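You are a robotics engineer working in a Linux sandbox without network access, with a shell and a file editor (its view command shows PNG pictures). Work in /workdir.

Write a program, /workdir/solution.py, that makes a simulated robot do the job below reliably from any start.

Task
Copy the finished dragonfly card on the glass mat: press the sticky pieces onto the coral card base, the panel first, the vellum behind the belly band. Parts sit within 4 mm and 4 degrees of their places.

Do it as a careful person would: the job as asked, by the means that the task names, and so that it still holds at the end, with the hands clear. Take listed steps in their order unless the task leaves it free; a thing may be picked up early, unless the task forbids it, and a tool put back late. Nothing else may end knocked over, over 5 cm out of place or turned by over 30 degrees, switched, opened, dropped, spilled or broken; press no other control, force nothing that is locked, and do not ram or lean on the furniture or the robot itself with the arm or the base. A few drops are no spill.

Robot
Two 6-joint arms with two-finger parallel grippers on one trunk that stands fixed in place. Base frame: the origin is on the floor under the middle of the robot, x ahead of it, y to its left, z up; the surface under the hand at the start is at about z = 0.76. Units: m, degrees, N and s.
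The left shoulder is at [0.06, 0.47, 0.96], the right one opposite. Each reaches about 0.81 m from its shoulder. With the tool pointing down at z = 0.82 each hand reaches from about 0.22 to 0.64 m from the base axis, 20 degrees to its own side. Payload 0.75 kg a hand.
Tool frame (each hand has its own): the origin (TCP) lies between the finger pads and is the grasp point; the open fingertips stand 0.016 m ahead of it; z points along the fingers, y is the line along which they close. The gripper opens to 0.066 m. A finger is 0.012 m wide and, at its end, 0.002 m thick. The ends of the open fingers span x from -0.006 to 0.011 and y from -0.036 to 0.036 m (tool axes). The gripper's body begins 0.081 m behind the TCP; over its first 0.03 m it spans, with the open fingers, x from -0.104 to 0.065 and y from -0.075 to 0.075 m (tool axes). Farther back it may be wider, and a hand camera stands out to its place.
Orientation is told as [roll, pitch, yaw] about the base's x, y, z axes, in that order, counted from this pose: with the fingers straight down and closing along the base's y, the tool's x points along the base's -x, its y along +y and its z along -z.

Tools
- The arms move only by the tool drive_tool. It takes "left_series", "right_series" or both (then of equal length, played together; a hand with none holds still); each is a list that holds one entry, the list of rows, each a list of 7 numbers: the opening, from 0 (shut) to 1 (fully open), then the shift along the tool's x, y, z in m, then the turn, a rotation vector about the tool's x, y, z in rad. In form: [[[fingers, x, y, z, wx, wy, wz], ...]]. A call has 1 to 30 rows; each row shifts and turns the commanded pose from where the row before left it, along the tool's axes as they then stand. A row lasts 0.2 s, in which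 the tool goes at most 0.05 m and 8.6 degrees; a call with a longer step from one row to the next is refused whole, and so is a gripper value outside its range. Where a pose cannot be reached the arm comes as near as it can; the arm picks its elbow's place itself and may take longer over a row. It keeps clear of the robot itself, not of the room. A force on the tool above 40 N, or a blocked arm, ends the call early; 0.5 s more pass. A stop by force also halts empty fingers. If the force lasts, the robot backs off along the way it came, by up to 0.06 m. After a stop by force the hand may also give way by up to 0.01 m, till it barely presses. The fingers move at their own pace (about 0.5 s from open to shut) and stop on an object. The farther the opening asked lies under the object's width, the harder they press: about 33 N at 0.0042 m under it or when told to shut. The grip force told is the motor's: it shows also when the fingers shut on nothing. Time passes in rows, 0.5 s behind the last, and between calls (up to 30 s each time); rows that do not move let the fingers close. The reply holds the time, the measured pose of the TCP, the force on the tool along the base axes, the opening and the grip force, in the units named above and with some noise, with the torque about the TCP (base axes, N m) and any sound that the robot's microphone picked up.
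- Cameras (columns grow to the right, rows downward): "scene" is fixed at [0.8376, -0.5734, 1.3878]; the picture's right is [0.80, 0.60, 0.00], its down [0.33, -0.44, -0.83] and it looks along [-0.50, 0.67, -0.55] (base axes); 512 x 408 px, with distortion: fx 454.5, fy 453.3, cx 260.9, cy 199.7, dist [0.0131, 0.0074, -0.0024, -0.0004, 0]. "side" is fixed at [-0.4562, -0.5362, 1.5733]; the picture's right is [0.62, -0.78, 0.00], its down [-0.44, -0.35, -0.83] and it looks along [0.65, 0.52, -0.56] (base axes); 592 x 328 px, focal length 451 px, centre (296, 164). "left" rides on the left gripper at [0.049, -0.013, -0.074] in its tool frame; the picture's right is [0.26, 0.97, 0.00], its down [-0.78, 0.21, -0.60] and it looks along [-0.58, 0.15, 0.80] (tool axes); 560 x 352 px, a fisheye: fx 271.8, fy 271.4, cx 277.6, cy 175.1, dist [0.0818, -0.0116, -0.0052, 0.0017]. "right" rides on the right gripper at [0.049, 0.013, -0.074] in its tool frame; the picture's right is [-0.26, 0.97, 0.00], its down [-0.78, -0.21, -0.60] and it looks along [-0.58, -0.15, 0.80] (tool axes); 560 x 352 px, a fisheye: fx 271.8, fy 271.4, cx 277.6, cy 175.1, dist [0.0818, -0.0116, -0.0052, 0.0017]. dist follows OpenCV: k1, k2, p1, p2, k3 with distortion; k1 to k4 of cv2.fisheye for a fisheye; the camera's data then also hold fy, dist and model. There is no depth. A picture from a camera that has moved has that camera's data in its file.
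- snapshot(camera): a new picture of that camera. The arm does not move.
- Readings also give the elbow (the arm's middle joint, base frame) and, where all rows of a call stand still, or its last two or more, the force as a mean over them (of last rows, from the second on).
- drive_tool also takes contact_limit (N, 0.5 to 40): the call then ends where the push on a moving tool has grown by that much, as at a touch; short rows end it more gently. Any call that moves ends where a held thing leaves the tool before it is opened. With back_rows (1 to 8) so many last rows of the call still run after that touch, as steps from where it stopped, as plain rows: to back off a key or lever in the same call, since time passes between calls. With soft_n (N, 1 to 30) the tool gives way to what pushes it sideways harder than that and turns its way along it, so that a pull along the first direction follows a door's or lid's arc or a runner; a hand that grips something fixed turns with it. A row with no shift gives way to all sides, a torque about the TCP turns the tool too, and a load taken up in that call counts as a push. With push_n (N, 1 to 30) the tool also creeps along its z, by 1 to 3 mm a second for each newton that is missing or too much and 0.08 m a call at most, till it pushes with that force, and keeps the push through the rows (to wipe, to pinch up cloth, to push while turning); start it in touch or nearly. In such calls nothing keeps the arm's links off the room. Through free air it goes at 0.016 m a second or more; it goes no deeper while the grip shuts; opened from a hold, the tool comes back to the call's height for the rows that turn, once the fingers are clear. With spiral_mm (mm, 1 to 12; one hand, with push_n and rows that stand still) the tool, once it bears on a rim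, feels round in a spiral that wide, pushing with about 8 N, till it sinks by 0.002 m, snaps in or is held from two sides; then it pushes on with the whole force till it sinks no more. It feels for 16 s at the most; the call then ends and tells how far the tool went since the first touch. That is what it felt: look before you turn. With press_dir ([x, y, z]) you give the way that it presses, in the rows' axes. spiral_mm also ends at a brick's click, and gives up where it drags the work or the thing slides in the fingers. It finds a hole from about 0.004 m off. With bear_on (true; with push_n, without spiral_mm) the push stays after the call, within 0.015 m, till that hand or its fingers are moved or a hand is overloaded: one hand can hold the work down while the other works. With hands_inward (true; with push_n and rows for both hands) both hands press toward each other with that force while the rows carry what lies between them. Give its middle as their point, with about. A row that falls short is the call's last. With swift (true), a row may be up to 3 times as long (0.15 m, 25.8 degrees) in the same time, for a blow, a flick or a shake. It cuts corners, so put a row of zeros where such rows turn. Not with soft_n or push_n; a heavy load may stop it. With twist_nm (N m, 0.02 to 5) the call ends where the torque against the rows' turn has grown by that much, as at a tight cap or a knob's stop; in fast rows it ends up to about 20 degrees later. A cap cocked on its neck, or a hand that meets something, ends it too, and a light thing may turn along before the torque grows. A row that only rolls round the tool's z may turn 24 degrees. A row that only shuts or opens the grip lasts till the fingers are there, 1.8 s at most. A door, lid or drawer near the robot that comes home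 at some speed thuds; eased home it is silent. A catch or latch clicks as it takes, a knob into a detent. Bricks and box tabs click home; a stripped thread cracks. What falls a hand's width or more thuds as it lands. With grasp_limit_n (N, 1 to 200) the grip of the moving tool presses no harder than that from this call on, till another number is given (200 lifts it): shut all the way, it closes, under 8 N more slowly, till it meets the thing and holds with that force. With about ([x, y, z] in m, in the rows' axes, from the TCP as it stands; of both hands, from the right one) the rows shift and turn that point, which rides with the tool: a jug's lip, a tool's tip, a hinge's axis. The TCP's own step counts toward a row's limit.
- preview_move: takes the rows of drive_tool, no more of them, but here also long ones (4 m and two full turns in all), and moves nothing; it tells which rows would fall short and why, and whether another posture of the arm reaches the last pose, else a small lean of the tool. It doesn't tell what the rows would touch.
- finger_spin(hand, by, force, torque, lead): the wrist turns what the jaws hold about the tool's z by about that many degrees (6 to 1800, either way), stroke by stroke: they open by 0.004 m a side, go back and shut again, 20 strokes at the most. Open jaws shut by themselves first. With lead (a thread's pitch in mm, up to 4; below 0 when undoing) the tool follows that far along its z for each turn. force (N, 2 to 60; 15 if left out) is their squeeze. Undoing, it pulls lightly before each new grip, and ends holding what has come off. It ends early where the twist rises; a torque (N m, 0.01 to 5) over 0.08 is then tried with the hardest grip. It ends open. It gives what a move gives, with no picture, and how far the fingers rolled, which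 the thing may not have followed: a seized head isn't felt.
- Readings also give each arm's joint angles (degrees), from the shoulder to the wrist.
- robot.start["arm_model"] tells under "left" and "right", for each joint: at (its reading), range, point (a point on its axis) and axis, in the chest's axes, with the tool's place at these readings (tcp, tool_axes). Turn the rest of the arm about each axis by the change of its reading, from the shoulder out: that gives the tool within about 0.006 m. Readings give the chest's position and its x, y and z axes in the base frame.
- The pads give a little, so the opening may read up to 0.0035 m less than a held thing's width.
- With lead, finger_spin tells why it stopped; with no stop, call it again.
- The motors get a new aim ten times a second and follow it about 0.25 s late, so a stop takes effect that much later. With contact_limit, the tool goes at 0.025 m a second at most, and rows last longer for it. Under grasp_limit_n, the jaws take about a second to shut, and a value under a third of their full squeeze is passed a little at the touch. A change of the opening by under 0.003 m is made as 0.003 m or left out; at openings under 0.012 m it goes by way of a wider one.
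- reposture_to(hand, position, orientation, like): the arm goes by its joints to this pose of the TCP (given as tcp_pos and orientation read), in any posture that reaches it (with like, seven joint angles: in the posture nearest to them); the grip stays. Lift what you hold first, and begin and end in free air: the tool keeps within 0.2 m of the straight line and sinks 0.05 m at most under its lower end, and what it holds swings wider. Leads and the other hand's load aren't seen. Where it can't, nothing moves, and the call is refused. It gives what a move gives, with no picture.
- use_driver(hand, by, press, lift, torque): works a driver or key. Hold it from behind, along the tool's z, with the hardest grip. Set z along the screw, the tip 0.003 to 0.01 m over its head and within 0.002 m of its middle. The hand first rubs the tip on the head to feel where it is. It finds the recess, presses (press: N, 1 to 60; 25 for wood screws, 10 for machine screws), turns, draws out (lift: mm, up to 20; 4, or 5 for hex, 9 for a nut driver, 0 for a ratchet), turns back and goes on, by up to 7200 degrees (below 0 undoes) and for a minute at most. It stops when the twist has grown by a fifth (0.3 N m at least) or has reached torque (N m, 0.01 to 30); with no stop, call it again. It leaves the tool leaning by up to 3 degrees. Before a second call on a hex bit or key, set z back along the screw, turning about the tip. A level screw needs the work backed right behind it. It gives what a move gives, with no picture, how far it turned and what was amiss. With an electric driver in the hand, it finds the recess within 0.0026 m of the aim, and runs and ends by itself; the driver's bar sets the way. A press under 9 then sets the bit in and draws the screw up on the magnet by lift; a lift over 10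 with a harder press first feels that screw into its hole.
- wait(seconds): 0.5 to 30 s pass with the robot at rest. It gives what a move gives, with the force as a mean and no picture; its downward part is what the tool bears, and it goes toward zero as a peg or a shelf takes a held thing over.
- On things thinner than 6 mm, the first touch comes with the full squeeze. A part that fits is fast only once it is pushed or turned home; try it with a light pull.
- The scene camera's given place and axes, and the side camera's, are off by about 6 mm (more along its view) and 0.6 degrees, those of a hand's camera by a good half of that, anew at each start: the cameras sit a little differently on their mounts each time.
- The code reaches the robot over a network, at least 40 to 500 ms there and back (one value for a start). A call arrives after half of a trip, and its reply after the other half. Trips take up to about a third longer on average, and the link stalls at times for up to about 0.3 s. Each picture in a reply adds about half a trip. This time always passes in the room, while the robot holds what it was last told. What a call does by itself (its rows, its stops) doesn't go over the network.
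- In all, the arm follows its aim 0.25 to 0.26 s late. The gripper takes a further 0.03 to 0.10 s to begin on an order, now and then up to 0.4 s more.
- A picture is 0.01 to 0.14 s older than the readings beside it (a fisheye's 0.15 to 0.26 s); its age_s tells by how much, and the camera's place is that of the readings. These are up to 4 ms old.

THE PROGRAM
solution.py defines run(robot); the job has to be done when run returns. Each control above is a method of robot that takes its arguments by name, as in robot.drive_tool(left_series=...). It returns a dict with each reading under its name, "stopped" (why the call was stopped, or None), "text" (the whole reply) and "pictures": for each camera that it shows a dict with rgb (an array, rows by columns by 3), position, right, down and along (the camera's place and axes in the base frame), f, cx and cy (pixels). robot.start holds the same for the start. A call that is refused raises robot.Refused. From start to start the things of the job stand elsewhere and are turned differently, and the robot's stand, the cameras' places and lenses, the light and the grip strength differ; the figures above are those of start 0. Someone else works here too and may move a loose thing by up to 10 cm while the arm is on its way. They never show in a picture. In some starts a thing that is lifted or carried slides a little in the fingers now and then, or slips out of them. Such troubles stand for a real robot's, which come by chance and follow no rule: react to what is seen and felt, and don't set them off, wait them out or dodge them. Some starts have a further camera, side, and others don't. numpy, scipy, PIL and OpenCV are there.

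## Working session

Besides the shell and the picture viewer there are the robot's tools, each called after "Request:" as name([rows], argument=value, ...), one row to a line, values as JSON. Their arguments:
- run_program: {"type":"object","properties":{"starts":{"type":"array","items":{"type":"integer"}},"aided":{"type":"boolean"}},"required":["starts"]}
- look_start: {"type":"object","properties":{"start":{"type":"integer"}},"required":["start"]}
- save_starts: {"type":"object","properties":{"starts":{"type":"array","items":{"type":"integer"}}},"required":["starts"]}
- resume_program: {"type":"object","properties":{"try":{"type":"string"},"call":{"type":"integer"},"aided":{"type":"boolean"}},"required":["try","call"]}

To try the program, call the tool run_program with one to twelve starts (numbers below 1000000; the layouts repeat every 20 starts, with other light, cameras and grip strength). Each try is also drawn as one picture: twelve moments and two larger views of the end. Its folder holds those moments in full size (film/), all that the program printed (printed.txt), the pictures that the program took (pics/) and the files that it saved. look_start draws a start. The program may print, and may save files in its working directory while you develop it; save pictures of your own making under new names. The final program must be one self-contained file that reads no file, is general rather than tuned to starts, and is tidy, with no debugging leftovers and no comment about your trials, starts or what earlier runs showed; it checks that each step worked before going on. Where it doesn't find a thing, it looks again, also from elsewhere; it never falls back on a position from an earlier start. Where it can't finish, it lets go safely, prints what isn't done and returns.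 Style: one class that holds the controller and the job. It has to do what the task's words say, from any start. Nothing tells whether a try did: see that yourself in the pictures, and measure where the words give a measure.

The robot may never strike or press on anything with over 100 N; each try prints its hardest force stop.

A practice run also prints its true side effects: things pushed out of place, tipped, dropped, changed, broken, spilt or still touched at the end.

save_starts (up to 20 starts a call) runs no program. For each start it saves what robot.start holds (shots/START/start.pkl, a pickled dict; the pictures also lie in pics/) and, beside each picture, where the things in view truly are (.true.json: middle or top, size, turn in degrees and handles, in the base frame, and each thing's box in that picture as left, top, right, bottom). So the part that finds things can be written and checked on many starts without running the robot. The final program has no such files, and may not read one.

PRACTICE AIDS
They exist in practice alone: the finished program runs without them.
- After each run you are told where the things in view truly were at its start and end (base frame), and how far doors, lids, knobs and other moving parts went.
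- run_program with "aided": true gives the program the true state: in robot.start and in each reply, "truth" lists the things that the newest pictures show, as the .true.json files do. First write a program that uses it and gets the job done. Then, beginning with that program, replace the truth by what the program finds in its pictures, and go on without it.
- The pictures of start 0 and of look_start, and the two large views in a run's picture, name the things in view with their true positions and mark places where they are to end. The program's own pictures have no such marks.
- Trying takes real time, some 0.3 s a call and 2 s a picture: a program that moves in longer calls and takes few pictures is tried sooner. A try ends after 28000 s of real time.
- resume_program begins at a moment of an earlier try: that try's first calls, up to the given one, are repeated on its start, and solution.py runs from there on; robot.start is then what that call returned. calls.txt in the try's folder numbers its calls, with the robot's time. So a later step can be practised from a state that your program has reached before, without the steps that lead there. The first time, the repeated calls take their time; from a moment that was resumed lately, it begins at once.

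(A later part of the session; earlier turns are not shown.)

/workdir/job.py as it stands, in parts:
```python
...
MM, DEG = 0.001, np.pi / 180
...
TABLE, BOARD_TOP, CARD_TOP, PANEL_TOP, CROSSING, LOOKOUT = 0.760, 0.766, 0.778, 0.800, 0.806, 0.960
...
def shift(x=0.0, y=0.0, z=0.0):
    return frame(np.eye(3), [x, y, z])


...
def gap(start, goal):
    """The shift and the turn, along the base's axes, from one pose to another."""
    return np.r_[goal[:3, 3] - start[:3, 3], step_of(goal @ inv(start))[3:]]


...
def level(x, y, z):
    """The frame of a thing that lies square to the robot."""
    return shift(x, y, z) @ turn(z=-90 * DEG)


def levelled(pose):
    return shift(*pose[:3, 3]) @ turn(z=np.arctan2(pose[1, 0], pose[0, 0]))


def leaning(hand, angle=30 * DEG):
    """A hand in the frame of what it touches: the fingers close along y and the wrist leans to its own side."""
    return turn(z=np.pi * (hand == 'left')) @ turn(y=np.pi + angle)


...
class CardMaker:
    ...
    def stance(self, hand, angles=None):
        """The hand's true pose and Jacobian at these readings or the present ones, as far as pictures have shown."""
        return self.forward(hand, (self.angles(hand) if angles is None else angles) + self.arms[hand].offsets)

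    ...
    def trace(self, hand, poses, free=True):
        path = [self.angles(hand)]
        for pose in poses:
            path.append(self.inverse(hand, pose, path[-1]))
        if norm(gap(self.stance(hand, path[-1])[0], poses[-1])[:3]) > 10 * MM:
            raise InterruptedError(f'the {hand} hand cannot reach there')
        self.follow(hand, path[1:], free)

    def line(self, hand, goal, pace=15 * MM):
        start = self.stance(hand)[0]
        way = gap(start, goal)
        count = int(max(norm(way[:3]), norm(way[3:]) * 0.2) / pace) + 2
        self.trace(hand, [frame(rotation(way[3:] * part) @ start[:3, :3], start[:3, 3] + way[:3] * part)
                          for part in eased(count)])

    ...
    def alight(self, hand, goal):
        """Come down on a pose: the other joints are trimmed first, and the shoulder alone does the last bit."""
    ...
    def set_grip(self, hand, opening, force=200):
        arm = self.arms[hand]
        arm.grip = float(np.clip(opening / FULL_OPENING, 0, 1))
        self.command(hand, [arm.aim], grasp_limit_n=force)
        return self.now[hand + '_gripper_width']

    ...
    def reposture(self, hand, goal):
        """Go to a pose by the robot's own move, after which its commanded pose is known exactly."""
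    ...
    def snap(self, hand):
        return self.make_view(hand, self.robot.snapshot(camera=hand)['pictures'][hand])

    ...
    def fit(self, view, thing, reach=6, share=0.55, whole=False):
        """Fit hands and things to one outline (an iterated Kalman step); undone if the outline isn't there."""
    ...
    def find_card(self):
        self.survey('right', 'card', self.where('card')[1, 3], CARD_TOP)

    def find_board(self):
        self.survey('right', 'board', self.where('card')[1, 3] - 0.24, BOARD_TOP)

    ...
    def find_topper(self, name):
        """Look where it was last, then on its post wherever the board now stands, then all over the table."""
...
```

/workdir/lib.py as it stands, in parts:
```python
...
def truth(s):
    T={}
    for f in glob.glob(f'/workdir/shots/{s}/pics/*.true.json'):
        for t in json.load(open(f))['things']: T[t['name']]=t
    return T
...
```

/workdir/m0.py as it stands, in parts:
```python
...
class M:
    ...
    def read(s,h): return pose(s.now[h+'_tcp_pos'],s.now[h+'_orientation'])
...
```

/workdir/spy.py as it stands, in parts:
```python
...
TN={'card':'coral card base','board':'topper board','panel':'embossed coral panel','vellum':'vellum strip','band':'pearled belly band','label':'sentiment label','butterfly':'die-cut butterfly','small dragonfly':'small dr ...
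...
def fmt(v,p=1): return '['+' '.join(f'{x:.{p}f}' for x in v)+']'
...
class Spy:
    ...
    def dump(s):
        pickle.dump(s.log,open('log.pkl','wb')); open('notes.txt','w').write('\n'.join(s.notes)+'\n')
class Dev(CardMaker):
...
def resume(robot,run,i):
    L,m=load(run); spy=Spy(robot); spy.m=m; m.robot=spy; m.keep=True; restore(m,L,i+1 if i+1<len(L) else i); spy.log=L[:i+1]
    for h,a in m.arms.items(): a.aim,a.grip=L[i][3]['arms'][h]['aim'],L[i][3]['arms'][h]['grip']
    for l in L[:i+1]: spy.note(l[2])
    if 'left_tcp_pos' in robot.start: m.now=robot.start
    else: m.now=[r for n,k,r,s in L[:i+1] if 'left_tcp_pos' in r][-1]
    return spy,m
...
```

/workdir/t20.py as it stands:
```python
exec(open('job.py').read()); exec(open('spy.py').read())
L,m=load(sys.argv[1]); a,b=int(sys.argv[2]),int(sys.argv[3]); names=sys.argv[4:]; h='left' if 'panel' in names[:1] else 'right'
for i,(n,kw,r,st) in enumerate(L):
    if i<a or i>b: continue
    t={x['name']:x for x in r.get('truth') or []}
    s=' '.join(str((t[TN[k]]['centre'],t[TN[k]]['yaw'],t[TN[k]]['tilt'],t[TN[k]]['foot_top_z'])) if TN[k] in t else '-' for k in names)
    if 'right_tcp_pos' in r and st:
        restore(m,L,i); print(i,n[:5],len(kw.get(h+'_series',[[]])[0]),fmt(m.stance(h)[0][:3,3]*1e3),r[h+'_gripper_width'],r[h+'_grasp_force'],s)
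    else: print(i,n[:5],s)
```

```bash
cd /workdir; grep -n "peel" runs/037_start0/notes.txt | head -3; sed -n '/attach vellum/,$p' runs/037_start0/notes.txt | cut -c1-150 | head -50; python3 t20.py 037_start0 108 150 vellum board | cut -c1-170
```

```text
56:103 peel vellum t=246
101 attach vellum t=242
101 find_topper vellum t=242
103   fit r vellum ok 1.00 [298.2 -129.2 782.7 -0.1 -0.1 -95.4] d [0.8 0.3 0.5 -0.1 -0.1 0.0] T[0.296, -0.127, 0.782] -95.0 t0
103  in_place vellum False [227.1 -44.6 2.3 -0.1 -0.0 -5.4]
103 peel vellum t=246
104   grip r 45.0 -> 0.0448 0.1
106   fit r vellum ok 1.00 [298.4 -129.2 782.8 -0.1 -0.1 -95.3] d [-0.0 0.2 0.0 -0.0 -0.1 0.1] T[0.296, -0.127, 0.782] -95.0 t0
113   alight 7 [2.2 0.6 -0.0 0.1 -0.5 0.2]
114   grip r 0.0 -> 0.0268 3.3
117   grip r 45.0 -> 0.0448 0.1
118 find_topper vellum t=289
121   grip r 66.0 -> 0.0657 0.0
122   fit r vellum ok 1.00 [300.6 -128.5 782.1 -0.1 -0.1 -95.2] d [0.2 2.5 -0.1 -0.1 -0.1 0.2] T[0.299, -0.126, 0.782] -95.0 t1
122  in_place vellum False [226.4 -42.1 1.7 -0.1 -0.1 -5.2]
122 pick vellum t=295
123   grip r 45.0 -> 0.0448 0.0
125   fit r vellum ok 0.72 [300.8 -128.3 782.2 -0.2 -0.3 -95.2] d [-0.2 0.2 0.1 -0.1 -0.2 -0.0] T[0.299, -0.126, 0.782] -95.0 t1
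134   alight 9 [2.2 -3.4 -1.3 -0.6 -0.3 -0.0]
135   grip r 0.0 -> 0.0268 4.2
136 TRUTH MOVED topper board [0.374, -0.134, 0.771] -95.0 [0.368, -0.136, 0.798] -95.0
136 lay vellum t=333
137 TRUTH MOVED topper board [0.368, -0.136, 0.798] -95.0 [0.369, -0.126, 0.771] -99.0
137 STOPPED stopped in row 6 (right hand): the held thing left the tool; the commanded pose is now the measured one
137 RECOVER stopped in row 6 (right hand): the held thing left the tool; the commanded pose is now the measured one
138   grip r 8.0 -> 0.008 0.0
139 find_topper vellum t=341
141   grip r 66.0 -> 0.0659 0.0
142   fit r vellum FAIL 0.04 [314.1 -92.0 772.1 0.1 0.7 -94.7] d [0.5 3.7 -6.3 0.1 0.7 -0.0] T[0.297, -0.113, 0.782] -99.0 t0
142   fit r vellum ok 1.00 [297.9 -116.5 781.9 -1.9 0.1 -99.1] d [-0.4 0.6 3.5 -1.9 0.2 -1.4] T[0.297, -0.113, 0.782] -99.0 t0
142  in_place vellum False [214.5 -44.9 1.5 -1.9 0.3 -9.1]
142 pick vellum t=344
143   grip r 37.0 -> 0.037 0.1
145   fit r vellum ok 0.81 [297.6 -116.4 781.7 -2.2 -0.4 -99.0] d [-0.0 -0.2 -0.1 -0.3 -0.5 0.1] T[0.297, -0.113, 0.782] -99.0 t0
148   alight 3 [1.2 -0.3 0.3 0.1 -0.2 0.2]
149   grip r 0.0 -> 0.0268 3.5
150 STOPPED stopped in row 6 (right hand): the held thing left the tool; the commanded pose is now the measured one
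150 RECOVER stopped in row 6 (right hand): the held thing left the tool; the commanded pose is now the measured one
151   grip r 8.0 -> 0.008 0.2
152 find_topper vellum t=371
154   grip r 66.0 -> 0.0659 0.1
155   fit r vellum ok 1.00 [299.2 -115.9 781.8 -1.6 -0.8 -99.0] d [-1.3 -0.5 3.4 -1.6 -0.8 -0.1] T[0.298, -0.113, 0.782] -99.0 t0
155  in_place vellum False [213.9 -43.7 1.4 -1.7 -0.6 -9.0]
155 pick vellum t=375
156   grip r 37.0 -> 0.0369 0.1
158   fit r vellum ok 0.76 [299.1 -115.9 781.8 -1.2 -0.8 -99.0] d [0.0 -0.1 0.0 0.4 -0.1 0.0] T[0.298, -0.113, 0.782] -99.0 t0
163   alight 5 [2.3 -1.8 -0.5 0.0 -0.0 -0.1]
164   grip r 0.0 -> 0.0268 3.7
165 STOPPED stopped in row 7 (right hand): the held thing left the tool; the commanded pose is now the measured one
165 RECOVER stopped in row 7 (right hand): the held thing left the tool; the commanded pose is now the measured one
166   grip r 8.0 -> 0.008 0.0
108 drive 5 [294.7 -175.6 776.8] 0.0448 0.1 ([0.296, -0.127, 0.782], -95.0, 0, [0.782, 0.783]) ([0.371, -0.134, 0.771], -95.0, 0, [0.76, 0.782])
109 drive 5 [294.8 -175.9 776.6] 0.0448 0.1 ([0.296, -0.127, 0.782], -95.0, 0, [0.782, 0.783]) ([0.371, -0.134, 0.771], -95.0, 0, [0.76, 0.782])
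110 drive 8 [295.3 -174.8 776.7] 0.0448 0.1 ([0.296, -0.127, 0.782], -95.0, 0, [0.782, 0.783]) ([0.371, -0.134, 0.771], -95.0, 0, [0.76, 0.782])
111 drive 6 [294.7 -174.6 775.2] 0.0448 0.1 ([0.296, -0.127, 0.782], -95.0, 0, [0.782, 0.783]) ([0.371, -0.134, 0.771], -95.0, 0, [0.76, 0.782])
112 drive 5 [296.0 -174.7 775.2] 0.0448 0.1 ([0.296, -0.127, 0.782], -95.0, 0, [0.782, 0.783]) ([0.371, -0.134, 0.771], -95.0, 0, [0.76, 0.782])
113 drive 5 [296.2 -175.4 772.7] 0.0448 0.1 ([0.296, -0.127, 0.782], -95.0, 0, [0.782, 0.783]) ([0.371, -0.134, 0.771], -95.0, 0, [0.76, 0.782])
114 drive 1 [295.6 -174.6 773.0] 0.0268 3.3 ([0.298, -0.127, 0.782], -95.0, 0, [0.782, 0.783]) ([0.373, -0.133, 0.771], -95.0, 0, [0.76, 0.782])
115 drive 19 [296.3 -171.8 798.0] 0.0268 3.7 ([0.298, -0.126, 0.793], -95.0, 22, [0.777, 0.808]) ([0.372, -0.134, 0.771], -95.0, 0, [0.76, 0.782])
116 drive 11 [296.5 -174.5 774.6] 0.0268 3.0 ([0.299, -0.127, 0.784], -95.0, 12, [0.782, 0.786]) ([0.372, -0.134, 0.771], -95.0, 0, [0.76, 0.782])
117 drive 1 [296.8 -174.4 774.7] 0.0448 0.1 ([0.299, -0.126, 0.782], -95.0, 1, [0.781, 0.784]) ([0.372, -0.134, 0.771], -95.0, 0, [0.76, 0.782])
118 drive 14 [305.0 -167.2 799.0] 0.0448 0.1 ([0.299, -0.126, 0.782], -95.0, 1, [0.781, 0.784]) ([0.372, -0.134, 0.771], -95.0, 0, [0.76, 0.782])
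119 drive 7 [306.8 -165.7 804.9] 0.0448 0.1 ([0.299, -0.126, 0.782], -95.0, 1, [0.781, 0.784]) ([0.372, -0.134, 0.771], -95.0, 0, [0.76, 0.782])
120 drive 7 [297.4 -128.2 817.4] 0.0448 0.1 ([0.299, -0.126, 0.782], -95.0, 1, [0.781, 0.784]) ([0.372, -0.134, 0.771], -95.0, 0, [0.76, 0.782])
121 drive 1 [297.8 -127.3 818.1] 0.0657 0.0 ([0.299, -0.126, 0.782], -95.0, 1, [0.781, 0.784]) ([0.372, -0.134, 0.771], -95.0, 0, [0.76, 0.782])
122 snaps ([0.299, -0.126, 0.782], -95.0, 1, [0.781, 0.784]) ([0.372, -0.134, 0.771], -95.0, 0, [0.76, 0.782])
123 drive 1 [297.6 -127.3 818.3] 0.0448 0.0 ([0.299, -0.126, 0.782], -95.0, 1, [0.781, 0.784]) ([0.372, -0.134, 0.771], -95.0, 0, [0.76, 0.782])
124 drive 8 [301.5 -129.2 794.1] 0.0448 0.1 ([0.299, -0.126, 0.782], -95.0, 1, [0.781, 0.784]) ([0.372, -0.134, 0.771], -95.0, 0, [0.76, 0.782])
125 snaps ([0.299, -0.126, 0.782], -95.0, 1, [0.781, 0.784]) ([0.372, -0.134, 0.771], -95.0, 0, [0.76, 0.782])
126 drive 30 [301.8 -126.0 779.0] 0.0448 0.1 ([0.299, -0.126, 0.782], -95.0, 1, [0.781, 0.784]) ([0.372, -0.134, 0.771], -95.0, 0, [0.76, 0.782])
127 drive 1 [302.1 -125.9 779.0] 0.0448 0.1 ([0.299, -0.126, 0.782], -95.0, 1, [0.781, 0.784]) ([0.372, -0.134, 0.771], -95.0, 0, [0.76, 0.782])
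128 drive 5 [302.0 -126.3 779.1] 0.0448 0.1 ([0.299, -0.126, 0.782], -95.0, 1, [0.781, 0.784]) ([0.372, -0.134, 0.771], -95.0, 0, [0.76, 0.782])
129 drive 8 [303.5 -126.9 779.0] 0.0448 0.0 ([0.299, -0.126, 0.782], -95.0, 1, [0.781, 0.784]) ([0.372, -0.134, 0.771], -95.0, 0, [0.76, 0.782])
130 drive 7 [303.1 -126.4 779.9] 0.0448 0.0 ([0.299, -0.126, 0.782], -95.0, 1, [0.781, 0.784]) ([0.372, -0.134, 0.771], -95.0, 0, [0.76, 0.782])
131 drive 6 [302.6 -128.2 776.4] 0.0448 0.0 ([0.299, -0.126, 0.782], -95.0, 1, [0.781, 0.784]) ([0.372, -0.134, 0.771], -95.0, 0, [0.76, 0.782])
132 drive 5 [302.4 -129.8 774.9] 0.0448 0.0 ([0.299, -0.126, 0.782], -95.0, 1, [0.781, 0.784]) ([0.372, -0.134, 0.771], -95.0, 0, [0.76, 0.782])
133 drive 5 [302.2 -131.3 774.0] 0.0448 0.1 ([0.299, -0.126, 0.782], -95.0, 1, [0.781, 0.784]) ([0.372, -0.134, 0.771], -95.0, 0, [0.76, 0.782])
134 drive 5 [303.0 -131.7 772.9] 0.0448 0.1 ([0.299, -0.126, 0.782], -95.0, 1, [0.781, 0.784]) ([0.372, -0.134, 0.771], -95.0, 0, [0.76, 0.782])
135 drive 1 [302.6 -131.7 772.8] 0.0268 4.2 ([0.301, -0.126, 0.782], -95.0, 0, [0.781, 0.783]) ([0.374, -0.134, 0.771], -95.0, 0, [0.76, 0.782])
136 drive 23 [302.8 -133.8 824.6] 0.026 2.6 ([0.301, -0.128, 0.828], -95.0, 16, [0.824, 0.833]) ([0.368, -0.136, 0.798], -95.0, 16, [0.76, 0.835])
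137 drive 24 [310.2 -94.5 825.7] 0.0 4.9 ([0.297, -0.113, 0.782], -99.0, 0, [0.781, 0.783]) ([0.369, -0.126, 0.771], -99.0, 0, [0.76, 0.782])
138 drive 1 [310.2 -95.0 825.3] 0.008 0.0 ([0.297, -0.113, 0.782], -99.0, 0, [0.781, 0.783]) ([0.369, -0.126, 0.771], -99.0, 0, [0.76, 0.782])
139 drive 12 [314.2 -90.1 850.2] 0.008 0.0 ([0.297, -0.113, 0.782], -99.0, 0, [0.781, 0.783]) ([0.369, -0.126, 0.771], -99.0, 0, [0.76, 0.782])
140 drive 6 [309.6 -92.6 810.2] 0.008 0.1 ([0.297, -0.113, 0.782], -99.0, 0, [0.781, 0.783]) ([0.369, -0.126, 0.771], -99.0, 0, [0.76, 0.782])
141 drive 1 [309.7 -92.2 810.5] 0.0659 0.0 ([0.297, -0.113, 0.782], -99.0, 0, [0.781, 0.783]) ([0.369, -0.126, 0.771], -99.0, 0, [0.76, 0.782])
142 snaps ([0.297, -0.113, 0.782], -99.0, 0, [0.781, 0.783]) ([0.369, -0.126, 0.771], -99.0, 0, [0.76, 0.782])
143 drive 1 [309.4 -91.4 810.7] 0.037 0.1 ([0.297, -0.113, 0.782], -99.0, 0, [0.781, 0.783]) ([0.369, -0.126, 0.771], -99.0, 0, [0.76, 0.782])
144 drive 9 [299.1 -116.2 793.3] 0.037 0.0 ([0.297, -0.113, 0.782], -99.0, 0, [0.781, 0.783]) ([0.369, -0.126, 0.771], -99.0, 0, [0.76, 0.782])
145 snaps ([0.297, -0.113, 0.782], -99.0, 0, [0.781, 0.783]) ([0.369, -0.126, 0.771], -99.0, 0, [0.76, 0.782])
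146 drive 25 [299.6 -114.4 787.0] 0.037 0.0 ([0.297, -0.113, 0.782], -99.0, 0, [0.781, 0.783]) ([0.369, -0.126, 0.771], -99.0, 0, [0.76, 0.782])
147 drive 6 [298.9 -116.3 782.3] 0.037 0.2 ([0.297, -0.113, 0.782], -99.0, 0, [0.781, 0.783]) ([0.369, -0.126, 0.771], -99.0, 0, [0.76, 0.782])
148 drive 5 [298.8 -116.7 781.1] 0.037 0.2 ([0.297, -0.113, 0.782], -99.0, 0, [0.781, 0.783]) ([0.369, -0.126, 0.771], -99.0, 0, [0.76, 0.782])
149 drive 1 [299.1 -117.2 781.1] 0.0268 3.5 ([0.298, -0.113, 0.782], -99.0, 0, [0.781, 0.783]) ([0.37, -0.126, 0.771], -99.0, 0, [0.76, 0.782])
150 drive 23 [299.4 -117.8 791.1] 0.0 0.1 ([0.298, -0.113, 0.782], -99.0, 0, [0.781, 0.783]) ([0.37, -0.127, 0.771], -99.0, 0, [0.76, 0.782])
```

View /workdir/runs/037_start7/film.png

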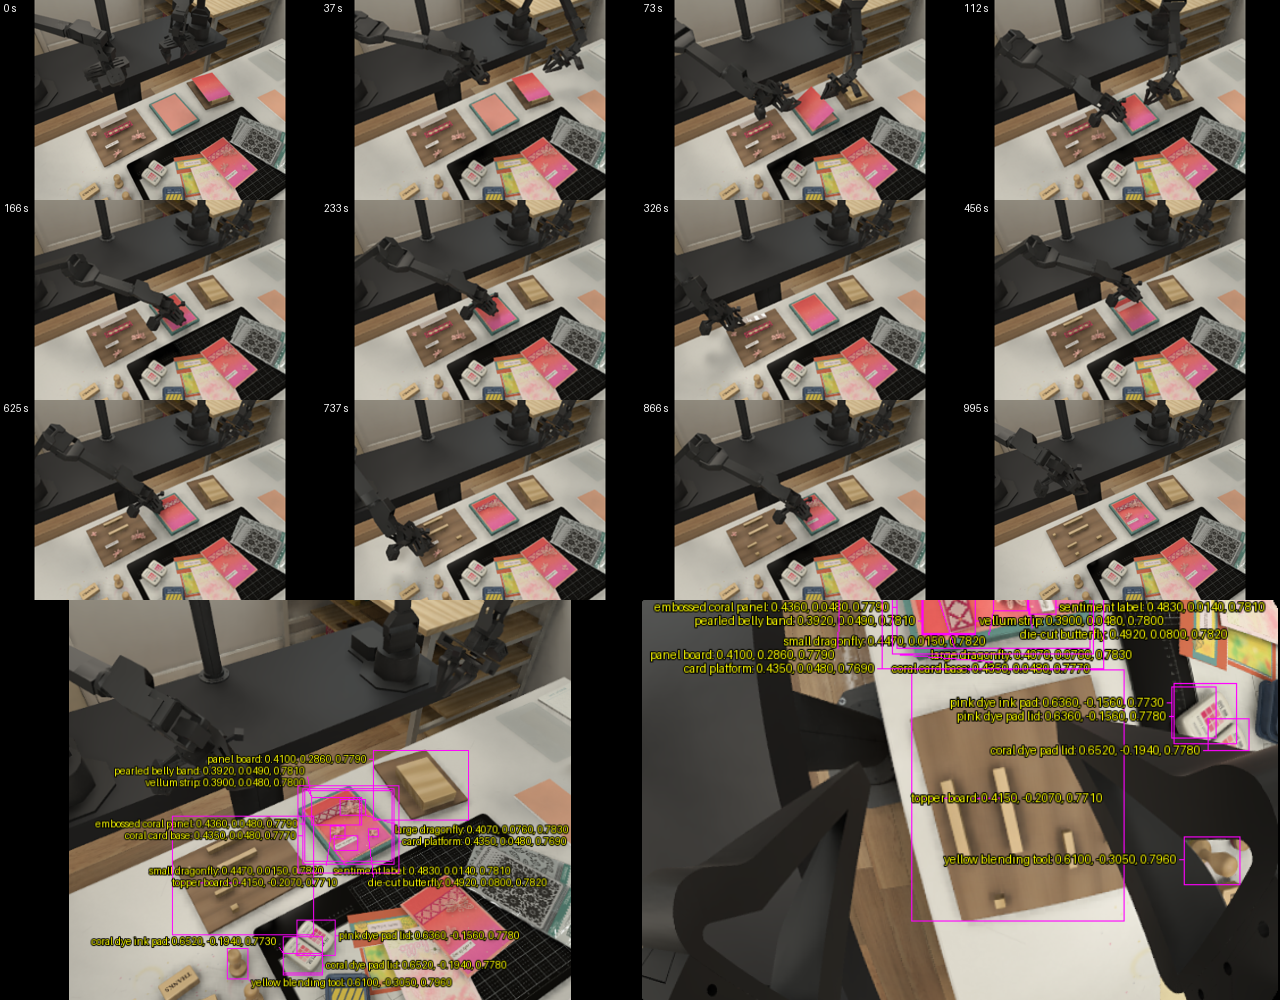

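```bash
cd /workdir; sed -n '/attach vellum/,/attach band/p' runs/037_start7/notes.txt | cut -c1-150 | head -44; cat > e28.py <<'EOF'
def run(robot):
    i=int(open('/workdir/counter').read())
    spy,m=resume(robot,'037_start0',i); h='right'
    def tv():
        v=spy.truth[TN['vellum']]; b=spy.truth[TN['board']]; return f"{v['centre']} {v['yaw']} t{v['tilt']} {v['foot_top_z']} | {b['centre']} {b['yaw']} t{b['tilt']}"
    T=m.stance(h)[0]; print(tv())
    for d in (4,8,11,14):
        m.line(h,shift(d*MM,0,0)@T,2*MM); print(fmt(gap(T,m.stance(h)[0])[:3]/MM),tv())
    spy.dump()
EOF
cat job.py spy.py e28.py > solution.py; echo 134 > counter; sed -n 130,138p runs/037_start0/calls.txt
```

```text
145 attach vellum t=294
145 find_topper vellum t=294
147   fit r vellum ok 1.00 [339.8 -211.4 782.5 -0.1 -0.1 -89.4] d [1.3 0.1 0.2 -0.1 -0.1 0.1] T[0.341, -0.209, 0.782] -89.0 t0
147  in_place vellum False [259.5 -49.7 2.0 -0.1 -0.1 0.9]
147 peel vellum t=298
148   grip r 45.0 -> 0.0449 0.0
150   fit r vellum ok 1.00 [340.2 -211.2 782.5 -0.1 -0.2 -89.5] d [-0.2 0.4 -0.0 -0.0 -0.2 -0.0] T[0.341, -0.209, 0.782] -89.0 t0
157   alight 7 [1.1 0.9 0.1 0.1 0.0 -0.2]
158   grip r 0.0 -> 0.0268 2.8
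161   grip r 45.0 -> 0.0449 0.0
162 find_topper vellum t=334
165   grip r 66.0 -> 0.0658 0.1
166   fit r vellum ok 1.00 [340.4 -211.3 782.0 -0.1 -0.1 -89.2] d [1.7 0.2 -0.2 -0.1 -0.1 0.3] T[0.341, -0.209, 0.782] -89.0 t0
166  in_place vellum False [259.6 -49.2 1.5 -0.1 -0.1 1.1]
166 pick vellum t=339
167   grip r 45.0 -> 0.0449 0.1
169   fit r vellum ok 1.00 [340.5 -211.3 782.0 -0.3 -0.2 -89.2] d [-0.0 0.1 0.0 -0.2 -0.1 0.1] T[0.341, -0.209, 0.782] -89.0 t0
176   alight 7 [-1.1 -1.1 -0.9 -0.2 0.1 0.2]
177   grip r 0.0 -> 0.0268 3.6
178 lay vellum t=367
180   fit r card ok 0.96 [435.0 47.7 777.9 0.0 -0.0 -90.2] d [0.1 0.1 -0.0 0.0 0.0 0.0] T[0.435, 0.049, 0.777] -90.0 t0
182   fit r card ok 1.00 [435.0 47.5 777.9 0.0 -0.0 -90.3] d [0.2 -0.0 -0.0 0.0 0.0 -0.0] T[0.435, 0.049, 0.777] -90.0 t0
188   alight 6 [-1.0 -0.6 -0.8 -0.3 -0.3 0.7]
189   grip r 35.0 -> 0.0348 0.1
190 find_topper vellum t=392
193   grip r 66.0 -> 0.0658 0.2
194   fit r card ok 0.98 [434.8 47.7 777.9 0.0 -0.0 -90.3] d [-0.2 -0.1 -0.0 0.0 -0.0 -0.0] T[0.435, 0.049, 0.777] -90.0 t0
194   fit r vellum ok 0.75 [389.8 48.0 780.3 -1.0 -0.2 -89.5] d [-0.8 -0.2 -0.1 -1.0 -0.2 0.1] T[0.39, 0.049, 0.783] -89.0 t0
194  in_place vellum True [-0.3 -1.2 -0.1 -1.0 -0.2 0.8]
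194 press vellum t=397
195   grip r 0.0 -> 0.0 8.9
202   alight 6 [-0.4 0.4 0.2 0.0 0.2 0.1]
204   bear 8 [0.2 -0.2 -0.5 -0.7 -0.9 0.6] z 3.1 [0.41, 1.94, 20.05]
209   alight 2 [0.2 0.8 1.0 0.1 -0.1 0.0]
211   bear 8 [-0.2 -0.8 -1.2 -0.8 -0.9 0.5] z 3.1 [-3.25, -0.54, 17.93]
218   alight 4 [0.2 -0.0 0.2 -0.3 -0.6 0.7]
220   bear 8 [0.4 -0.3 -0.5 -0.6 -0.8 0.7] z 2.9 [-7.44, -6.69, 18.22]
226   alight 3 [0.0 0.0 -0.1 -0.4 -0.2 0.3]
228   bear 8 [0.8 0.0 -0.4 -0.6 -1.0 0.7] z 3.0 [-1.68, 0.12, 17.76]
238   alight 7 [0.5 -0.6 -0.2 -0.2 0.1 -0.5]
240   bear 8 [0.1 -0.2 -0.4 -0.3 -0.7 0.7] z 2.9 [1.55, 3.17, 19.91]
245   grip r 66.0 -> 0.066 0.0
246   fit r card ok 1.00 [435.0 46.9 777.9 0.0 -0.0 -90.2] d [0.7 0.1 0.0 -0.0 -0.0 0.1] T[0.435, 0.048, 0.777] -90.0 t0
246   fit r vellum ok 1.00 [389.9 47.5 780.3 -0.8 -0.1 -89.5] d [0.6 0.0 0.0 0.2 0.1 0.0] T[0.39, 0.049, 0.78] -89.0 t0
130 315.5 s drive_tool
131 317.7 s drive_tool
132 319.9 s drive_tool
133 322.0 s drive_tool
134 323.9 s drive_tool
135 327.0 s drive_tool
136 332.6 s drive_tool
137 336.0 s drive_tool
138 337.3 s drive_tool
```

Request:
resume_program(try="037_start0", call=134, aided=true)

```text
start 0: the program ran to its end; ended at 334 s after 4 calls; force stops 0; side effects: dc vellum is still touched; dc band is still touched; picture: runs/038_start0/film.png
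truly, at the start (base frame, m): embossed coral panel middle [0.377, 0.284, 0.799], turned -90.0 degrees; vellum strip middle [0.296, -0.127, 0.782], turned -95.0 degrees; pearled belly band middle [0.351, -0.132, 0.783], turned -95.0 degrees; sentiment label middle [0.401, -0.192, 0.783], turned -95.0 degrees; die-cut butterfly middle [0.312, -0.227, 0.784], turned -95.0 degrees; small dragonfly middle [0.45, -0.194, 0.784], turned -95.0 degrees; large dragonfly middle [0.432, -0.088, 0.784], turned -95.0 degrees; topper board middle [0.371, -0.134, 0.771], turned -95.0 degrees; coral card base middle [0.385, 0.1, 0.777], turned -90.0 degrees; card platform middle [0.385, 0.1, 0.769], turned -90.0 degrees; yellow blending tool middle [0.56, -0.255, 0.796], turned -90.0 degrees; pink dye pad lid middle [0.586, -0.105, 0.778], turned -67.0 degrees; pink dye ink pad middle [0.586, -0.105, 0.773], turned -67.0 degrees; coral dye pad lid middle [0.602, -0.143, 0.778], turned -67.0 degrees; panel board middle [0.377, 0.284, 0.779], turned -90.0 degrees; coral dye ink pad middle [0.602, -0.143, 0.773], turned -67.0 degrees
truly, at the end (base frame, m): embossed coral panel middle [0.385, 0.1, 0.779], turned -90.0 degrees; vellum strip middle [0.304, -0.126, 0.782], turned -95.0 degrees; pearled belly band middle [0.357, -0.133, 0.783], turned -95.0 degrees; sentiment label middle [0.407, -0.192, 0.783], turned -95.0 degrees; die-cut butterfly middle [0.318, -0.228, 0.784], turned -95.0 degrees; small dragonfly middle [0.456, -0.194, 0.784], turned -95.0 degrees; large dragonfly middle [0.437, -0.088, 0.784], turned -95.0 degrees; topper board middle [0.377, -0.134, 0.771], turned -95.0 degrees; coral card base middle [0.385, 0.099, 0.777], turned -90.0 degrees; card platform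 middle [0.385, 0.1, 0.769], turned -90.0 degrees; panel board middle [0.377, 0.284, 0.779], turned -90.0 degrees; yellow blending tool middle [0.56, -0.255, 0.796], turned -90.0 degrees; pink dye pad lid middle [0.586, -0.105, 0.778], turned -67.0 degrees; coral dye pad lid middle [0.602, -0.143, 0.778], turned -67.0 degrees; coral dye ink pad middle [0.602, -0.143, 0.773], turned -67.0 degrees; wooden stamp middle [0.535, -0.355, 0.772], turned -82.0 degrees
truly, parts that move: leaf folder flap turns from 0 (shut) to 178 (open) degrees: -0 at the start, -0 to -0 on the way, -0 at the end; orange card flap turns from 0 (shut) to 178 (open) degrees: -0 at the start, -0 to -0 on the way, -0 at the end; flower folder flap turns from 0 (shut) to 178 (open) degrees: -0 at the start, -0 to -0 on the way, -0 at the end; peach card blank front turns from 0 (shut) to 178 (open) degrees: 2.4 at the start, 2.4 to 2.4 on the way, 2.4 at the end
[0.299, -0.126, 0.782] -95.0 t1 [0.781, 0.784] | [0.372, -0.134, 0.771] -95.0 t0
[4.0 -2.0 -1.5] [0.299, -0.126, 0.782] -95.0 t1 [0.781, 0.784] | [0.372, -0.134, 0.771] -95.0 t0
[7.1 0.2 0.0] [0.299, -0.126, 0.782] -95.0 t1 [0.781, 0.784] | [0.372, -0.134, 0.771] -95.0 t0
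[8.0 0.6 -0.2] [0.3, -0.126, 0.782] -95.0 t0 [0.781, 0.783] | [0.373, -0.134, 0.771] -95.0 t0
138 TRUTH MOVED topper board [0.373, -0.134, 0.771] -95.0 [0.377, -0.134, 0.771] -95.0
[11.6 0.7 -0.7] [0.304, -0.126, 0.782] -95.0 t0 [0.781, 0.783] | [0.377, -0.134, 0.771] -95.0 t0
```

```bash
cd /workdir; sed -i 's/for d in (4,8,11,14)/for d in (-6,-10,-13,-16,-19)/' e28.py; cat job.py spy.py e28.py > solution.py
```

```text
(no output)
```

Request:
resume_program(try="037_start0", call=134, aided=true)

```text
start 0: the program ran to its end; ended at 336 s after 5 calls; force stops 0; side effects: none; picture: runs/039_start0/film.png
truly, at the start (base frame, m): embossed coral panel middle [0.377, 0.284, 0.799], turned -90.0 degrees; vellum strip middle [0.296, -0.127, 0.782], turned -95.0 degrees; pearled belly band middle [0.351, -0.132, 0.783], turned -95.0 degrees; sentiment label middle [0.401, -0.192, 0.783], turned -95.0 degrees; die-cut butterfly middle [0.312, -0.227, 0.784], turned -95.0 degrees; small dragonfly middle [0.45, -0.194, 0.784], turned -95.0 degrees; large dragonfly middle [0.432, -0.088, 0.784], turned -95.0 degrees; topper board middle [0.371, -0.134, 0.771], turned -95.0 degrees; coral card base middle [0.385, 0.1, 0.777], turned -90.0 degrees; card platform middle [0.385, 0.1, 0.769], turned -90.0 degrees; yellow blending tool middle [0.56, -0.255, 0.796], turned -90.0 degrees; pink dye pad lid middle [0.586, -0.105, 0.778], turned -67.0 degrees; pink dye ink pad middle [0.586, -0.105, 0.773], turned -67.0 degrees; coral dye pad lid middle [0.602, -0.143, 0.778], turned -67.0 degrees; panel board middle [0.377, 0.284, 0.779], turned -90.0 degrees; coral dye ink pad middle [0.602, -0.143, 0.773], turned -67.0 degrees
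truly, at the end (base frame, m): embossed coral panel middle [0.385, 0.1, 0.779], turned -90.0 degrees; vellum strip middle [0.291, -0.126, 0.782], turned -96.0 degrees; pearled belly band middle [0.352, -0.133, 0.783], turned -95.0 degrees; sentiment label middle [0.402, -0.192, 0.783], turned -95.0 degrees; die-cut butterfly middle [0.313, -0.228, 0.784], turned -95.0 degrees; small dragonfly middle [0.451, -0.194, 0.784], turned -95.0 degrees; large dragonfly middle [0.432, -0.088, 0.784], turned -95.0 degrees; topper board middle [0.372, -0.134, 0.771], turned -95.0 degrees; panel board middle [0.377, 0.284, 0.779], turned -90.0 degrees; coral card base middle [0.385, 0.099, 0.777], turned -90.0 degrees; card platform middle [0.385, 0.1, 0.769], turned -90.0 degrees; yellow blending tool middle [0.56, -0.255, 0.796], turned -90.0 degrees; pink dye pad lid middle [0.586, -0.105, 0.778], turned -67.0 degrees; coral dye pad lid middle [0.602, -0.143, 0.778], turned -67.0 degrees; coral dye ink pad middle [0.602, -0.143, 0.773], turned -67.0 degrees; wooden stamp middle [0.535, -0.355, 0.772], turned -82.0 degrees
[0.299, -0.126, 0.782] -95.0 t1 [0.781, 0.784] | [0.372, -0.134, 0.771] -95.0 t0
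[-4.3 -0.6 -0.2] [0.299, -0.126, 0.782] -95.0 t1 [0.781, 0.784] | [0.372, -0.134, 0.771] -95.0 t0
[-9.9 1.5 0.9] [0.299, -0.126, 0.782] -95.0 t1 [0.781, 0.784] | [0.372, -0.134, 0.771] -95.0 t0
[-12.8 0.6 0.7] [0.297, -0.126, 0.782] -95.0 t0 [0.781, 0.783] | [0.372, -0.134, 0.771] -95.0 t0
[-13.6 -0.1 0.4] [0.297, -0.126, 0.782] -96.0 t0 [0.781, 0.783] | [0.372, -0.134, 0.771] -95.0 t0
[-19.8 -1.3 -0.3] [0.291, -0.126, 0.782] -96.0 t9 [0.779, 0.785] | [0.372, -0.134, 0.771] -95.0 t0
```

```bash
cd /workdir; echo 113 > counter
```

```text
(no output)
```

Request:
resume_program(try="037_start0", call=113, aided=true)

```text
start 0: the program ran to its end; ended at 285 s after 5 calls; force stops 0; side effects: dc vellum is still touched; picture: runs/040_start0/film.png
truly, at the start (base frame, m): embossed coral panel middle [0.377, 0.284, 0.799], turned -90.0 degrees; vellum strip middle [0.296, -0.127, 0.782], turned -95.0 degrees; pearled belly band middle [0.351, -0.132, 0.783], turned -95.0 degrees; sentiment label middle [0.401, -0.192, 0.783], turned -95.0 degrees; die-cut butterfly middle [0.312, -0.227, 0.784], turned -95.0 degrees; small dragonfly middle [0.45, -0.194, 0.784], turned -95.0 degrees; large dragonfly middle [0.432, -0.088, 0.784], turned -95.0 degrees; topper board middle [0.371, -0.134, 0.771], turned -95.0 degrees; coral card base middle [0.385, 0.1, 0.777], turned -90.0 degrees; card platform middle [0.385, 0.1, 0.769], turned -90.0 degrees; yellow blending tool middle [0.56, -0.255, 0.796], turned -90.0 degrees; pink dye pad lid middle [0.586, -0.105, 0.778], turned -67.0 degrees; pink dye ink pad middle [0.586, -0.105, 0.773], turned -67.0 degrees; coral dye pad lid middle [0.602, -0.143, 0.778], turned -67.0 degrees; panel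 board middle [0.377, 0.284, 0.779], turned -90.0 degrees; coral dye ink pad middle [0.602, -0.143, 0.773], turned -67.0 degrees
truly, at the end (base frame, m): embossed coral panel middle [0.385, 0.1, 0.779], turned -90.0 degrees; vellum strip middle [0.291, -0.127, 0.782], turned -96.0 degrees; pearled belly band middle [0.346, -0.132, 0.783], turned -96.0 degrees; sentiment label middle [0.394, -0.193, 0.783], turned -96.0 degrees; die-cut butterfly middle [0.305, -0.227, 0.784], turned -96.0 degrees; small dragonfly middle [0.443, -0.196, 0.784], turned -96.0 degrees; large dragonfly middle [0.427, -0.089, 0.784], turned -96.0 degrees; topper board middle [0.365, -0.135, 0.771], turned -96.0 degrees; panel board middle [0.377, 0.284, 0.779], turned -90.0 degrees; yellow blending tool middle [0.56, -0.255, 0.796], turned -90.0 degrees; coral card base middle [0.385, 0.099, 0.777], turned -90.0 degrees; card platform middle [0.385, 0.1, 0.769], turned -90.0 degrees; wooden stamp middle [0.535, -0.355, 0.772], turned -82.0 degrees; pink dye pad lid middle [0.586, -0.105, 0.778], turned -67.0 degrees; coral dye pad lid middle [0.602, -0.143, 0.778], turned -67.0 degrees; coral dye ink pad middle [0.602, -0.143, 0.773], turned -67.0 degrees
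truly, parts that move: leaf folder flap turns from 0 (shut) to 178 (open) degrees: -0 at the start, -0 to -0 on the way, -0 at the end; orange card flap turns from 0 (shut) to 178 (open) degrees: -0 at the start, -0 to -0 on the way, -0 at the end; flower folder flap turns from 0 (shut) to 178 (open) degrees: -0 at the start, -0 to -0 on the way, -0 at the end; peach card blank front turns from 0 (shut) to 178 (open) degrees: 2.4 at the start, 2.4 to 2.4 on the way, 2.4 at the end
[0.296, -0.127, 0.782] -95.0 t0 [0.782, 0.783] | [0.371, -0.134, 0.771] -95.0 t0
[-6.5 1.0 -0.5] [0.296, -0.127, 0.782] -95.0 t0 [0.782, 0.783] | [0.371, -0.134, 0.771] -95.0 t0
[-8.7 0.5 0.6] [0.296, -0.127, 0.782] -95.0 t0 [0.782, 0.783] | [0.371, -0.134, 0.771] -95.0 t0
[-11.9 -0.8 2.2] [0.296, -0.127, 0.782] -95.0 t0 [0.781, 0.783] | [0.371, -0.134, 0.771] -95.0 t0
[-13.7 -0.9 0.5] [0.294, -0.127, 0.782] -96.0 t0 [0.781, 0.783] | [0.369, -0.135, 0.771] -96.0 t0
118 TRUTH MOVED topper board [0.369, -0.135, 0.771] -96.0 [0.365, -0.135, 0.771] -96.0
[-17.4 0.5 1.2] [0.291, -0.127, 0.782] -96.0 t0 [0.782, 0.783] | [0.365, -0.135, 0.771] -96.0 t0
```

```bash
cd /workdir; cat > e29.py <<'EOF'
def run(robot):
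    spy=Spy(robot); m=Dev(spy); spy.m=m; h='right'; n='vellum'
    def tv():
        v=spy.truth[TN[n]]; b=spy.truth[TN['board']]; return f"{v['centre']} t{v['tilt']} {v['foot_top_z']} | {b['centre']} {b['yaw']} t{b['tilt']}"
    try:
        m.reposture('left', level(0.38, 0.3, LOOKOUT + 0.03) @ leaning('left')); m.reposture('right', level(0.39, -0.03, LOOKOUT) @ leaning('right'))
        m.find_card(); m.find_board(); m.find_topper(n); t=m.things[n]
        P=levelled(t.pose); G=lambda dz:P@shift(0,0,dz*MM)@leaning(h)
        m.set_grip(h,.040,4.5); m.line(h,G(12)); m.fit(m.snap(h),t); P=levelled(t.pose); m.alight(h,G(-11))
        def rep(): print('  ',fmt((inv(P)@m.stance(h)[0])[:3,3]/MM,1),m.now['right_gripper_width'],m.now['right_grasp_force'],tv())
        rep(); T=m.stance(h)[0]; m.arms[h].grip=0
        m.trace(h,[shift(z=z*MM)@T for z in np.arange(1,10.1,1)]); rep()
        for z in (16,30): m.line(h,shift(z=z*MM)@T,2*MM); rep()
    except InterruptedError as e: print(e,tv())
    finally: spy.dump()
EOF
cat job.py spy.py e29.py > solution.py
```

```text
(no output)
```

Request:
run_program(starts=[0,1,8], aided=true)

```text
start 0: the program ran to its end; ended at 64 s after 26 calls; force stops 0; side effects: dc vellum is still touched; picture: runs/041_start0/film.png
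truly, at the start (base frame, m): embossed coral panel middle [0.377, 0.284, 0.799], turned -90.0 degrees; vellum strip middle [0.296, -0.127, 0.782], turned -95.0 degrees; pearled belly band middle [0.351, -0.132, 0.783], turned -95.0 degrees; sentiment label middle [0.401, -0.192, 0.783], turned -95.0 degrees; die-cut butterfly middle [0.312, -0.227, 0.784], turned -95.0 degrees; small dragonfly middle [0.45, -0.194, 0.784], turned -95.0 degrees; large dragonfly middle [0.432, -0.088, 0.784], turned -95.0 degrees; topper board middle [0.371, -0.134, 0.771], turned -95.0 degrees; coral card base middle [0.385, 0.1, 0.777], turned -90.0 degrees; card platform middle [0.385, 0.1, 0.769], turned -90.0 degrees; yellow blending tool middle [0.56, -0.255, 0.796], turned -90.0 degrees; pink dye pad lid middle [0.586, -0.105, 0.778], turned -67.0 degrees; pink dye ink pad middle [0.586, -0.105, 0.773], turned -67.0 degrees; coral dye pad lid middle [0.602, -0.143, 0.778], turned -67.0 degrees; panel board middle [0.377, 0.284, 0.779], turned -90.0 degrees; coral dye ink pad middle [0.602, -0.143, 0.773], turned -67.0 degrees
truly, at the end (base frame, m): embossed coral panel middle [0.377, 0.284, 0.799], turned -90.0 degrees; vellum strip middle [0.297, -0.127, 0.808], turned -96.0 degrees; pearled belly band middle [0.351, -0.133, 0.8], turned -96.0 degrees; sentiment label middle [0.4, -0.193, 0.793], turned -96.0 degrees; die-cut butterfly middle [0.312, -0.227, 0.806], turned -96.0 degrees; small dragonfly middle [0.448, -0.196, 0.786], turned -96.0 degrees; large dragonfly middle [0.432, -0.089, 0.791], turned -96.0 degrees; topper board middle [0.369, -0.134, 0.786], turned -96.0 degrees; panel board middle [0.377, 0.284, 0.779], turned -90.0 degrees; coral card base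 middle [0.385, 0.1, 0.777], turned -90.0 degrees; card platform middle [0.385, 0.1, 0.769], turned -90.0 degrees; yellow blending tool middle [0.56, -0.255, 0.796], turned -90.0 degrees; pink dye pad lid middle [0.586, -0.105, 0.778], turned -67.0 degrees; coral dye pad lid middle [0.602, -0.143, 0.778], turned -67.0 degrees; coral dye ink pad middle [0.602, -0.143, 0.773], turned -67.0 degrees; wooden stamp middle [0.535, -0.355, 0.772], turned -82.0 degrees
truly, parts that move: leaf folder flap turns from 0 (shut) to 178 (open) degrees: -0 at the start, -0 to -0 on the way, -0 at the end; orange card flap turns from 0 (shut) to 178 (open) degrees: -0 at the start, -0 to -0 on the way, -0 at the end
   [0.1 -0.1 -10.7] 0.041 0.0 [0.296, -0.127, 0.782] t0 [0.782, 0.783] | [0.371, -0.134, 0.771] -95.0 t0
   [0.5 -0.3 -3.7] 0.0268 5.8 [0.296, -0.127, 0.787] t2 [0.786, 0.788] | [0.37, -0.134, 0.774] -96.0 t2
25 TRUTH MOVED topper board [0.37, -0.134, 0.774] -96.0 [0.37, -0.135, 0.778] -96.0
   [0.7 -0.0 4.8] 0.0268 5.0 [0.296, -0.128, 0.795] t4 [0.793, 0.796] | [0.37, -0.135, 0.778] -96.0 t4
26 TRUTH MOVED topper board [0.37, -0.135, 0.778] -96.0 [0.369, -0.134, 0.786] -96.0
   [0.1 0.9 19.2] 0.0266 5.3 [0.297, -0.127, 0.808] t9 [0.805, 0.811] | [0.369, -0.134, 0.786] -96.0 t9

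start 1: the program ran to its end; ended at 52 s after 26 calls; force stops 0; side effects: dc vellum is still touched; picture: runs/041_start1/film.png
truly, at the start (base frame, m): embossed coral panel middle [0.385, 0.287, 0.799], turned -83.0 degrees; vellum strip middle [0.281, -0.165, 0.782], turned -86.0 degrees; pearled belly band middle [0.336, -0.161, 0.783], turned -86.0 degrees; sentiment label middle [0.395, -0.212, 0.783], turned -86.0 degrees; die-cut butterfly middle [0.313, -0.261, 0.784], turned -86.0 degrees; small dragonfly middle [0.444, -0.206, 0.784], turned -86.0 degrees; large dragonfly middle [0.408, -0.104, 0.784], turned -86.0 degrees; coral card base middle [0.385, 0.1, 0.777], turned -90.0 degrees; card platform middle [0.385, 0.1, 0.769], turned -90.0 degrees; topper board middle [0.356, -0.159, 0.771], turned -86.0 degrees; panel board middle [0.385, 0.287, 0.779], turned -83.0 degrees; yellow blending tool middle [0.56, -0.255, 0.796], turned -90.0 degrees; pink dye pad lid middle [0.591, -0.114, 0.778], turned -67.0 degrees; orange card flap middle [0.639, 0.016, 0.768], turned to -0.0 degrees (shut 0.0, open 178.0); pink dye ink pad middle [0.591, -0.114, 0.773], turned -67.0 degrees; coral dye pad lid middle [0.607, -0.152, 0.778], turned -67.0 degrees
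truly, at the end (base frame, m): embossed coral panel middle [0.385, 0.287, 0.799], turned -83.0 degrees; vellum strip middle [0.281, -0.166, 0.805], turned -86.0 degrees; pearled belly band middle [0.335, -0.162, 0.798], turned -86.0 degrees; sentiment label middle [0.394, -0.213, 0.792], turned -86.0 degrees; die-cut butterfly middle [0.313, -0.262, 0.804], turned -86.0 degrees; small dragonfly middle [0.442, -0.207, 0.786], turned -86.0 degrees; large dragonfly middle [0.407, -0.105, 0.79], turned -86.0 degrees; topper board middle [0.354, -0.16, 0.784], turned -86.0 degrees; panel board middle [0.385, 0.287, 0.779], turned -83.0 degrees; yellow blending tool middle [0.56, -0.255, 0.796], turned -90.0 degrees; coral card base middle [0.385, 0.1, 0.777], turned -90.0 degrees; card platform middle [0.385, 0.1, 0.769], turned -90.0 degrees; wooden stamp middle [0.535, -0.355, 0.772], turned -82.0 degrees; pink dye pad lid middle [0.591, -0.114, 0.778], turned -67.0 degrees; coral dye pad lid middle [0.607, -0.152, 0.778], turned -67.0 degrees; coral dye ink pad middle [0.607, -0.152, 0.773], turned -67.0 degrees
truly, parts that move: orange card flap turns from 0 (shut) to 178 (open) degrees: -0 at the start, -0 to -0 on the way, -0 at the end; leaf folder flap turns from 0 (shut) to 178 (open) degrees: -0 at the start, -0 to -0 on the way, -0 at the end; dragonfly greeting card front turns from 0 (shut) to 178 (open) degrees: -0 at the start, -0 to -0 on the way, -0 at the end
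   [0.2 -0.4 -11.0] 0.041 0.0 [0.281, -0.165, 0.782] t0 [0.782, 0.783] | [0.356, -0.159, 0.771] -86.0 t0
   [0.5 -0.3 -2.6] 0.0269 4.6 [0.281, -0.165, 0.787] t1 [0.786, 0.788] | [0.355, -0.16, 0.774] -86.0 t1
25 TRUTH MOVED topper board [0.355, -0.16, 0.774] -86.0 [0.355, -0.16, 0.778] -86.0
   [-0.3 -0.3 5.0] 0.0269 4.2 [0.281, -0.165, 0.794] t4 [0.792, 0.795] | [0.355, -0.16, 0.778] -86.0 t4
26 TRUTH MOVED topper board [0.355, -0.16, 0.778] -86.0 [0.354, -0.16, 0.784] -86.0
   [0.8 -0.4 18.6] 0.0266 3.8 [0.281, -0.166, 0.805] t8 [0.803, 0.808] | [0.354, -0.16, 0.784] -86.0 t8

start 8: the program ran to its end; ended at 49 s after 25 calls; force stops 0; side effects: none; picture: runs/041_start8/film.png
truly, at the start (base frame, m): embossed coral panel middle [0.387, 0.156, 0.799], turned -96.0 degrees; vellum strip middle [0.294, -0.305, 0.782], turned -81.0 degrees; pearled belly band middle [0.349, -0.296, 0.783], turned -81.0 degrees; sentiment label middle [0.412, -0.342, 0.783], turned -81.0 degrees; die-cut butterfly middle [0.335, -0.398, 0.784], turned -81.0 degrees; small dragonfly middle [0.46, -0.331, 0.784], turned -81.0 degrees; large dragonfly middle [0.415, -0.233, 0.784], turned -81.0 degrees; coral card base middle [0.385, -0.05, 0.777], turned -90.0 degrees; card platform middle [0.385, -0.05, 0.769], turned -90.0 degrees; panel board middle [0.387, 0.156, 0.779], turned -96.0 degrees; topper board middle [0.368, -0.293, 0.771], turned -81.0 degrees; yellow blending tool middle [0.56, -0.405, 0.796], turned -90.0 degrees; pink dye pad lid middle [0.596, -0.271, 0.778], turned -66.0 degrees; wooden stamp middle [0.535, -0.505, 0.772], turned -82.0 degrees; coral dye pad lid middle [0.613, -0.308, 0.778], turned -66.0 degrees; pink blending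 tool middle [0.63, -0.405, 0.796], turned -90.0 degrees
truly, at the end (base frame, m): embossed coral panel middle [0.387, 0.156, 0.799], turned -96.0 degrees; vellum strip middle [0.294, -0.305, 0.782], turned -81.0 degrees; pearled belly band middle [0.348, -0.297, 0.783], turned -81.0 degrees; sentiment label middle [0.411, -0.342, 0.783], turned -81.0 degrees; die-cut butterfly middle [0.334, -0.399, 0.784], turned -81.0 degrees; small dragonfly middle [0.459, -0.332, 0.784], turned -81.0 degrees; large dragonfly middle [0.414, -0.233, 0.784], turned -81.0 degrees; topper board middle [0.368, -0.293, 0.771], turned -81.0 degrees; panel board middle [0.387, 0.156, 0.779], turned -96.0 degrees; coral card base middle [0.385, -0.05, 0.777], turned -90.0 degrees; card platform middle [0.385, -0.05, 0.769], turned -90.0 degrees; yellow blending tool middle [0.56, -0.405, 0.796], turned -90.0 degrees; pink dye pad lid middle [0.596, -0.271, 0.778], turned -66.0 degrees; pink dye ink pad middle [0.596, -0.271, 0.773], turned -66.0 degrees; wooden stamp middle [0.535, -0.505, 0.772], turned -82.0 degrees; coral dye pad lid middle [0.613, -0.308, 0.778], turned -66.0 degrees
truly, parts that move: peach card blank front turns from 0 (shut) to 178 (open) degrees: 2.4 at the start, 2.4 to 2.4 on the way, 2.4 at the end; orange card flap turns from 0 (shut) to 178 (open) degrees: -0 at the start, -0 to -0 on the way, -0 at the end
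   [-0.4 0.9 -10.6] 0.041 0.0 [0.294, -0.305, 0.782] t0 [0.782, 0.783] | [0.368, -0.293, 0.771] -81.0 t0
23 TRUTH MOVED topper board [0.368, -0.293, 0.771] -81.0 [0.369, -0.293, 0.775] -80.0
   [0.1 1.1 -1.6] 0.0269 4.0 [0.295, -0.306, 0.789] t2 [0.787, 0.79] | [0.369, -0.293, 0.775] -80.0 t2
   [0.3 0.5 4.8] 0.0266 3.1 [0.295, -0.306, 0.794] t4 [0.792, 0.796] | [0.368, -0.294, 0.778] -80.0 t4
25 TRUTH MOVED topper board [0.368, -0.294, 0.778] -80.0 [0.368, -0.293, 0.771] -81.0
stopped in row 12 (right hand): the held thing left the tool; the commanded pose is now the measured one [0.294, -0.305, 0.782] t0 [0.782, 0.783] | [0.368, -0.293, 0.771] -81.0 t0
```

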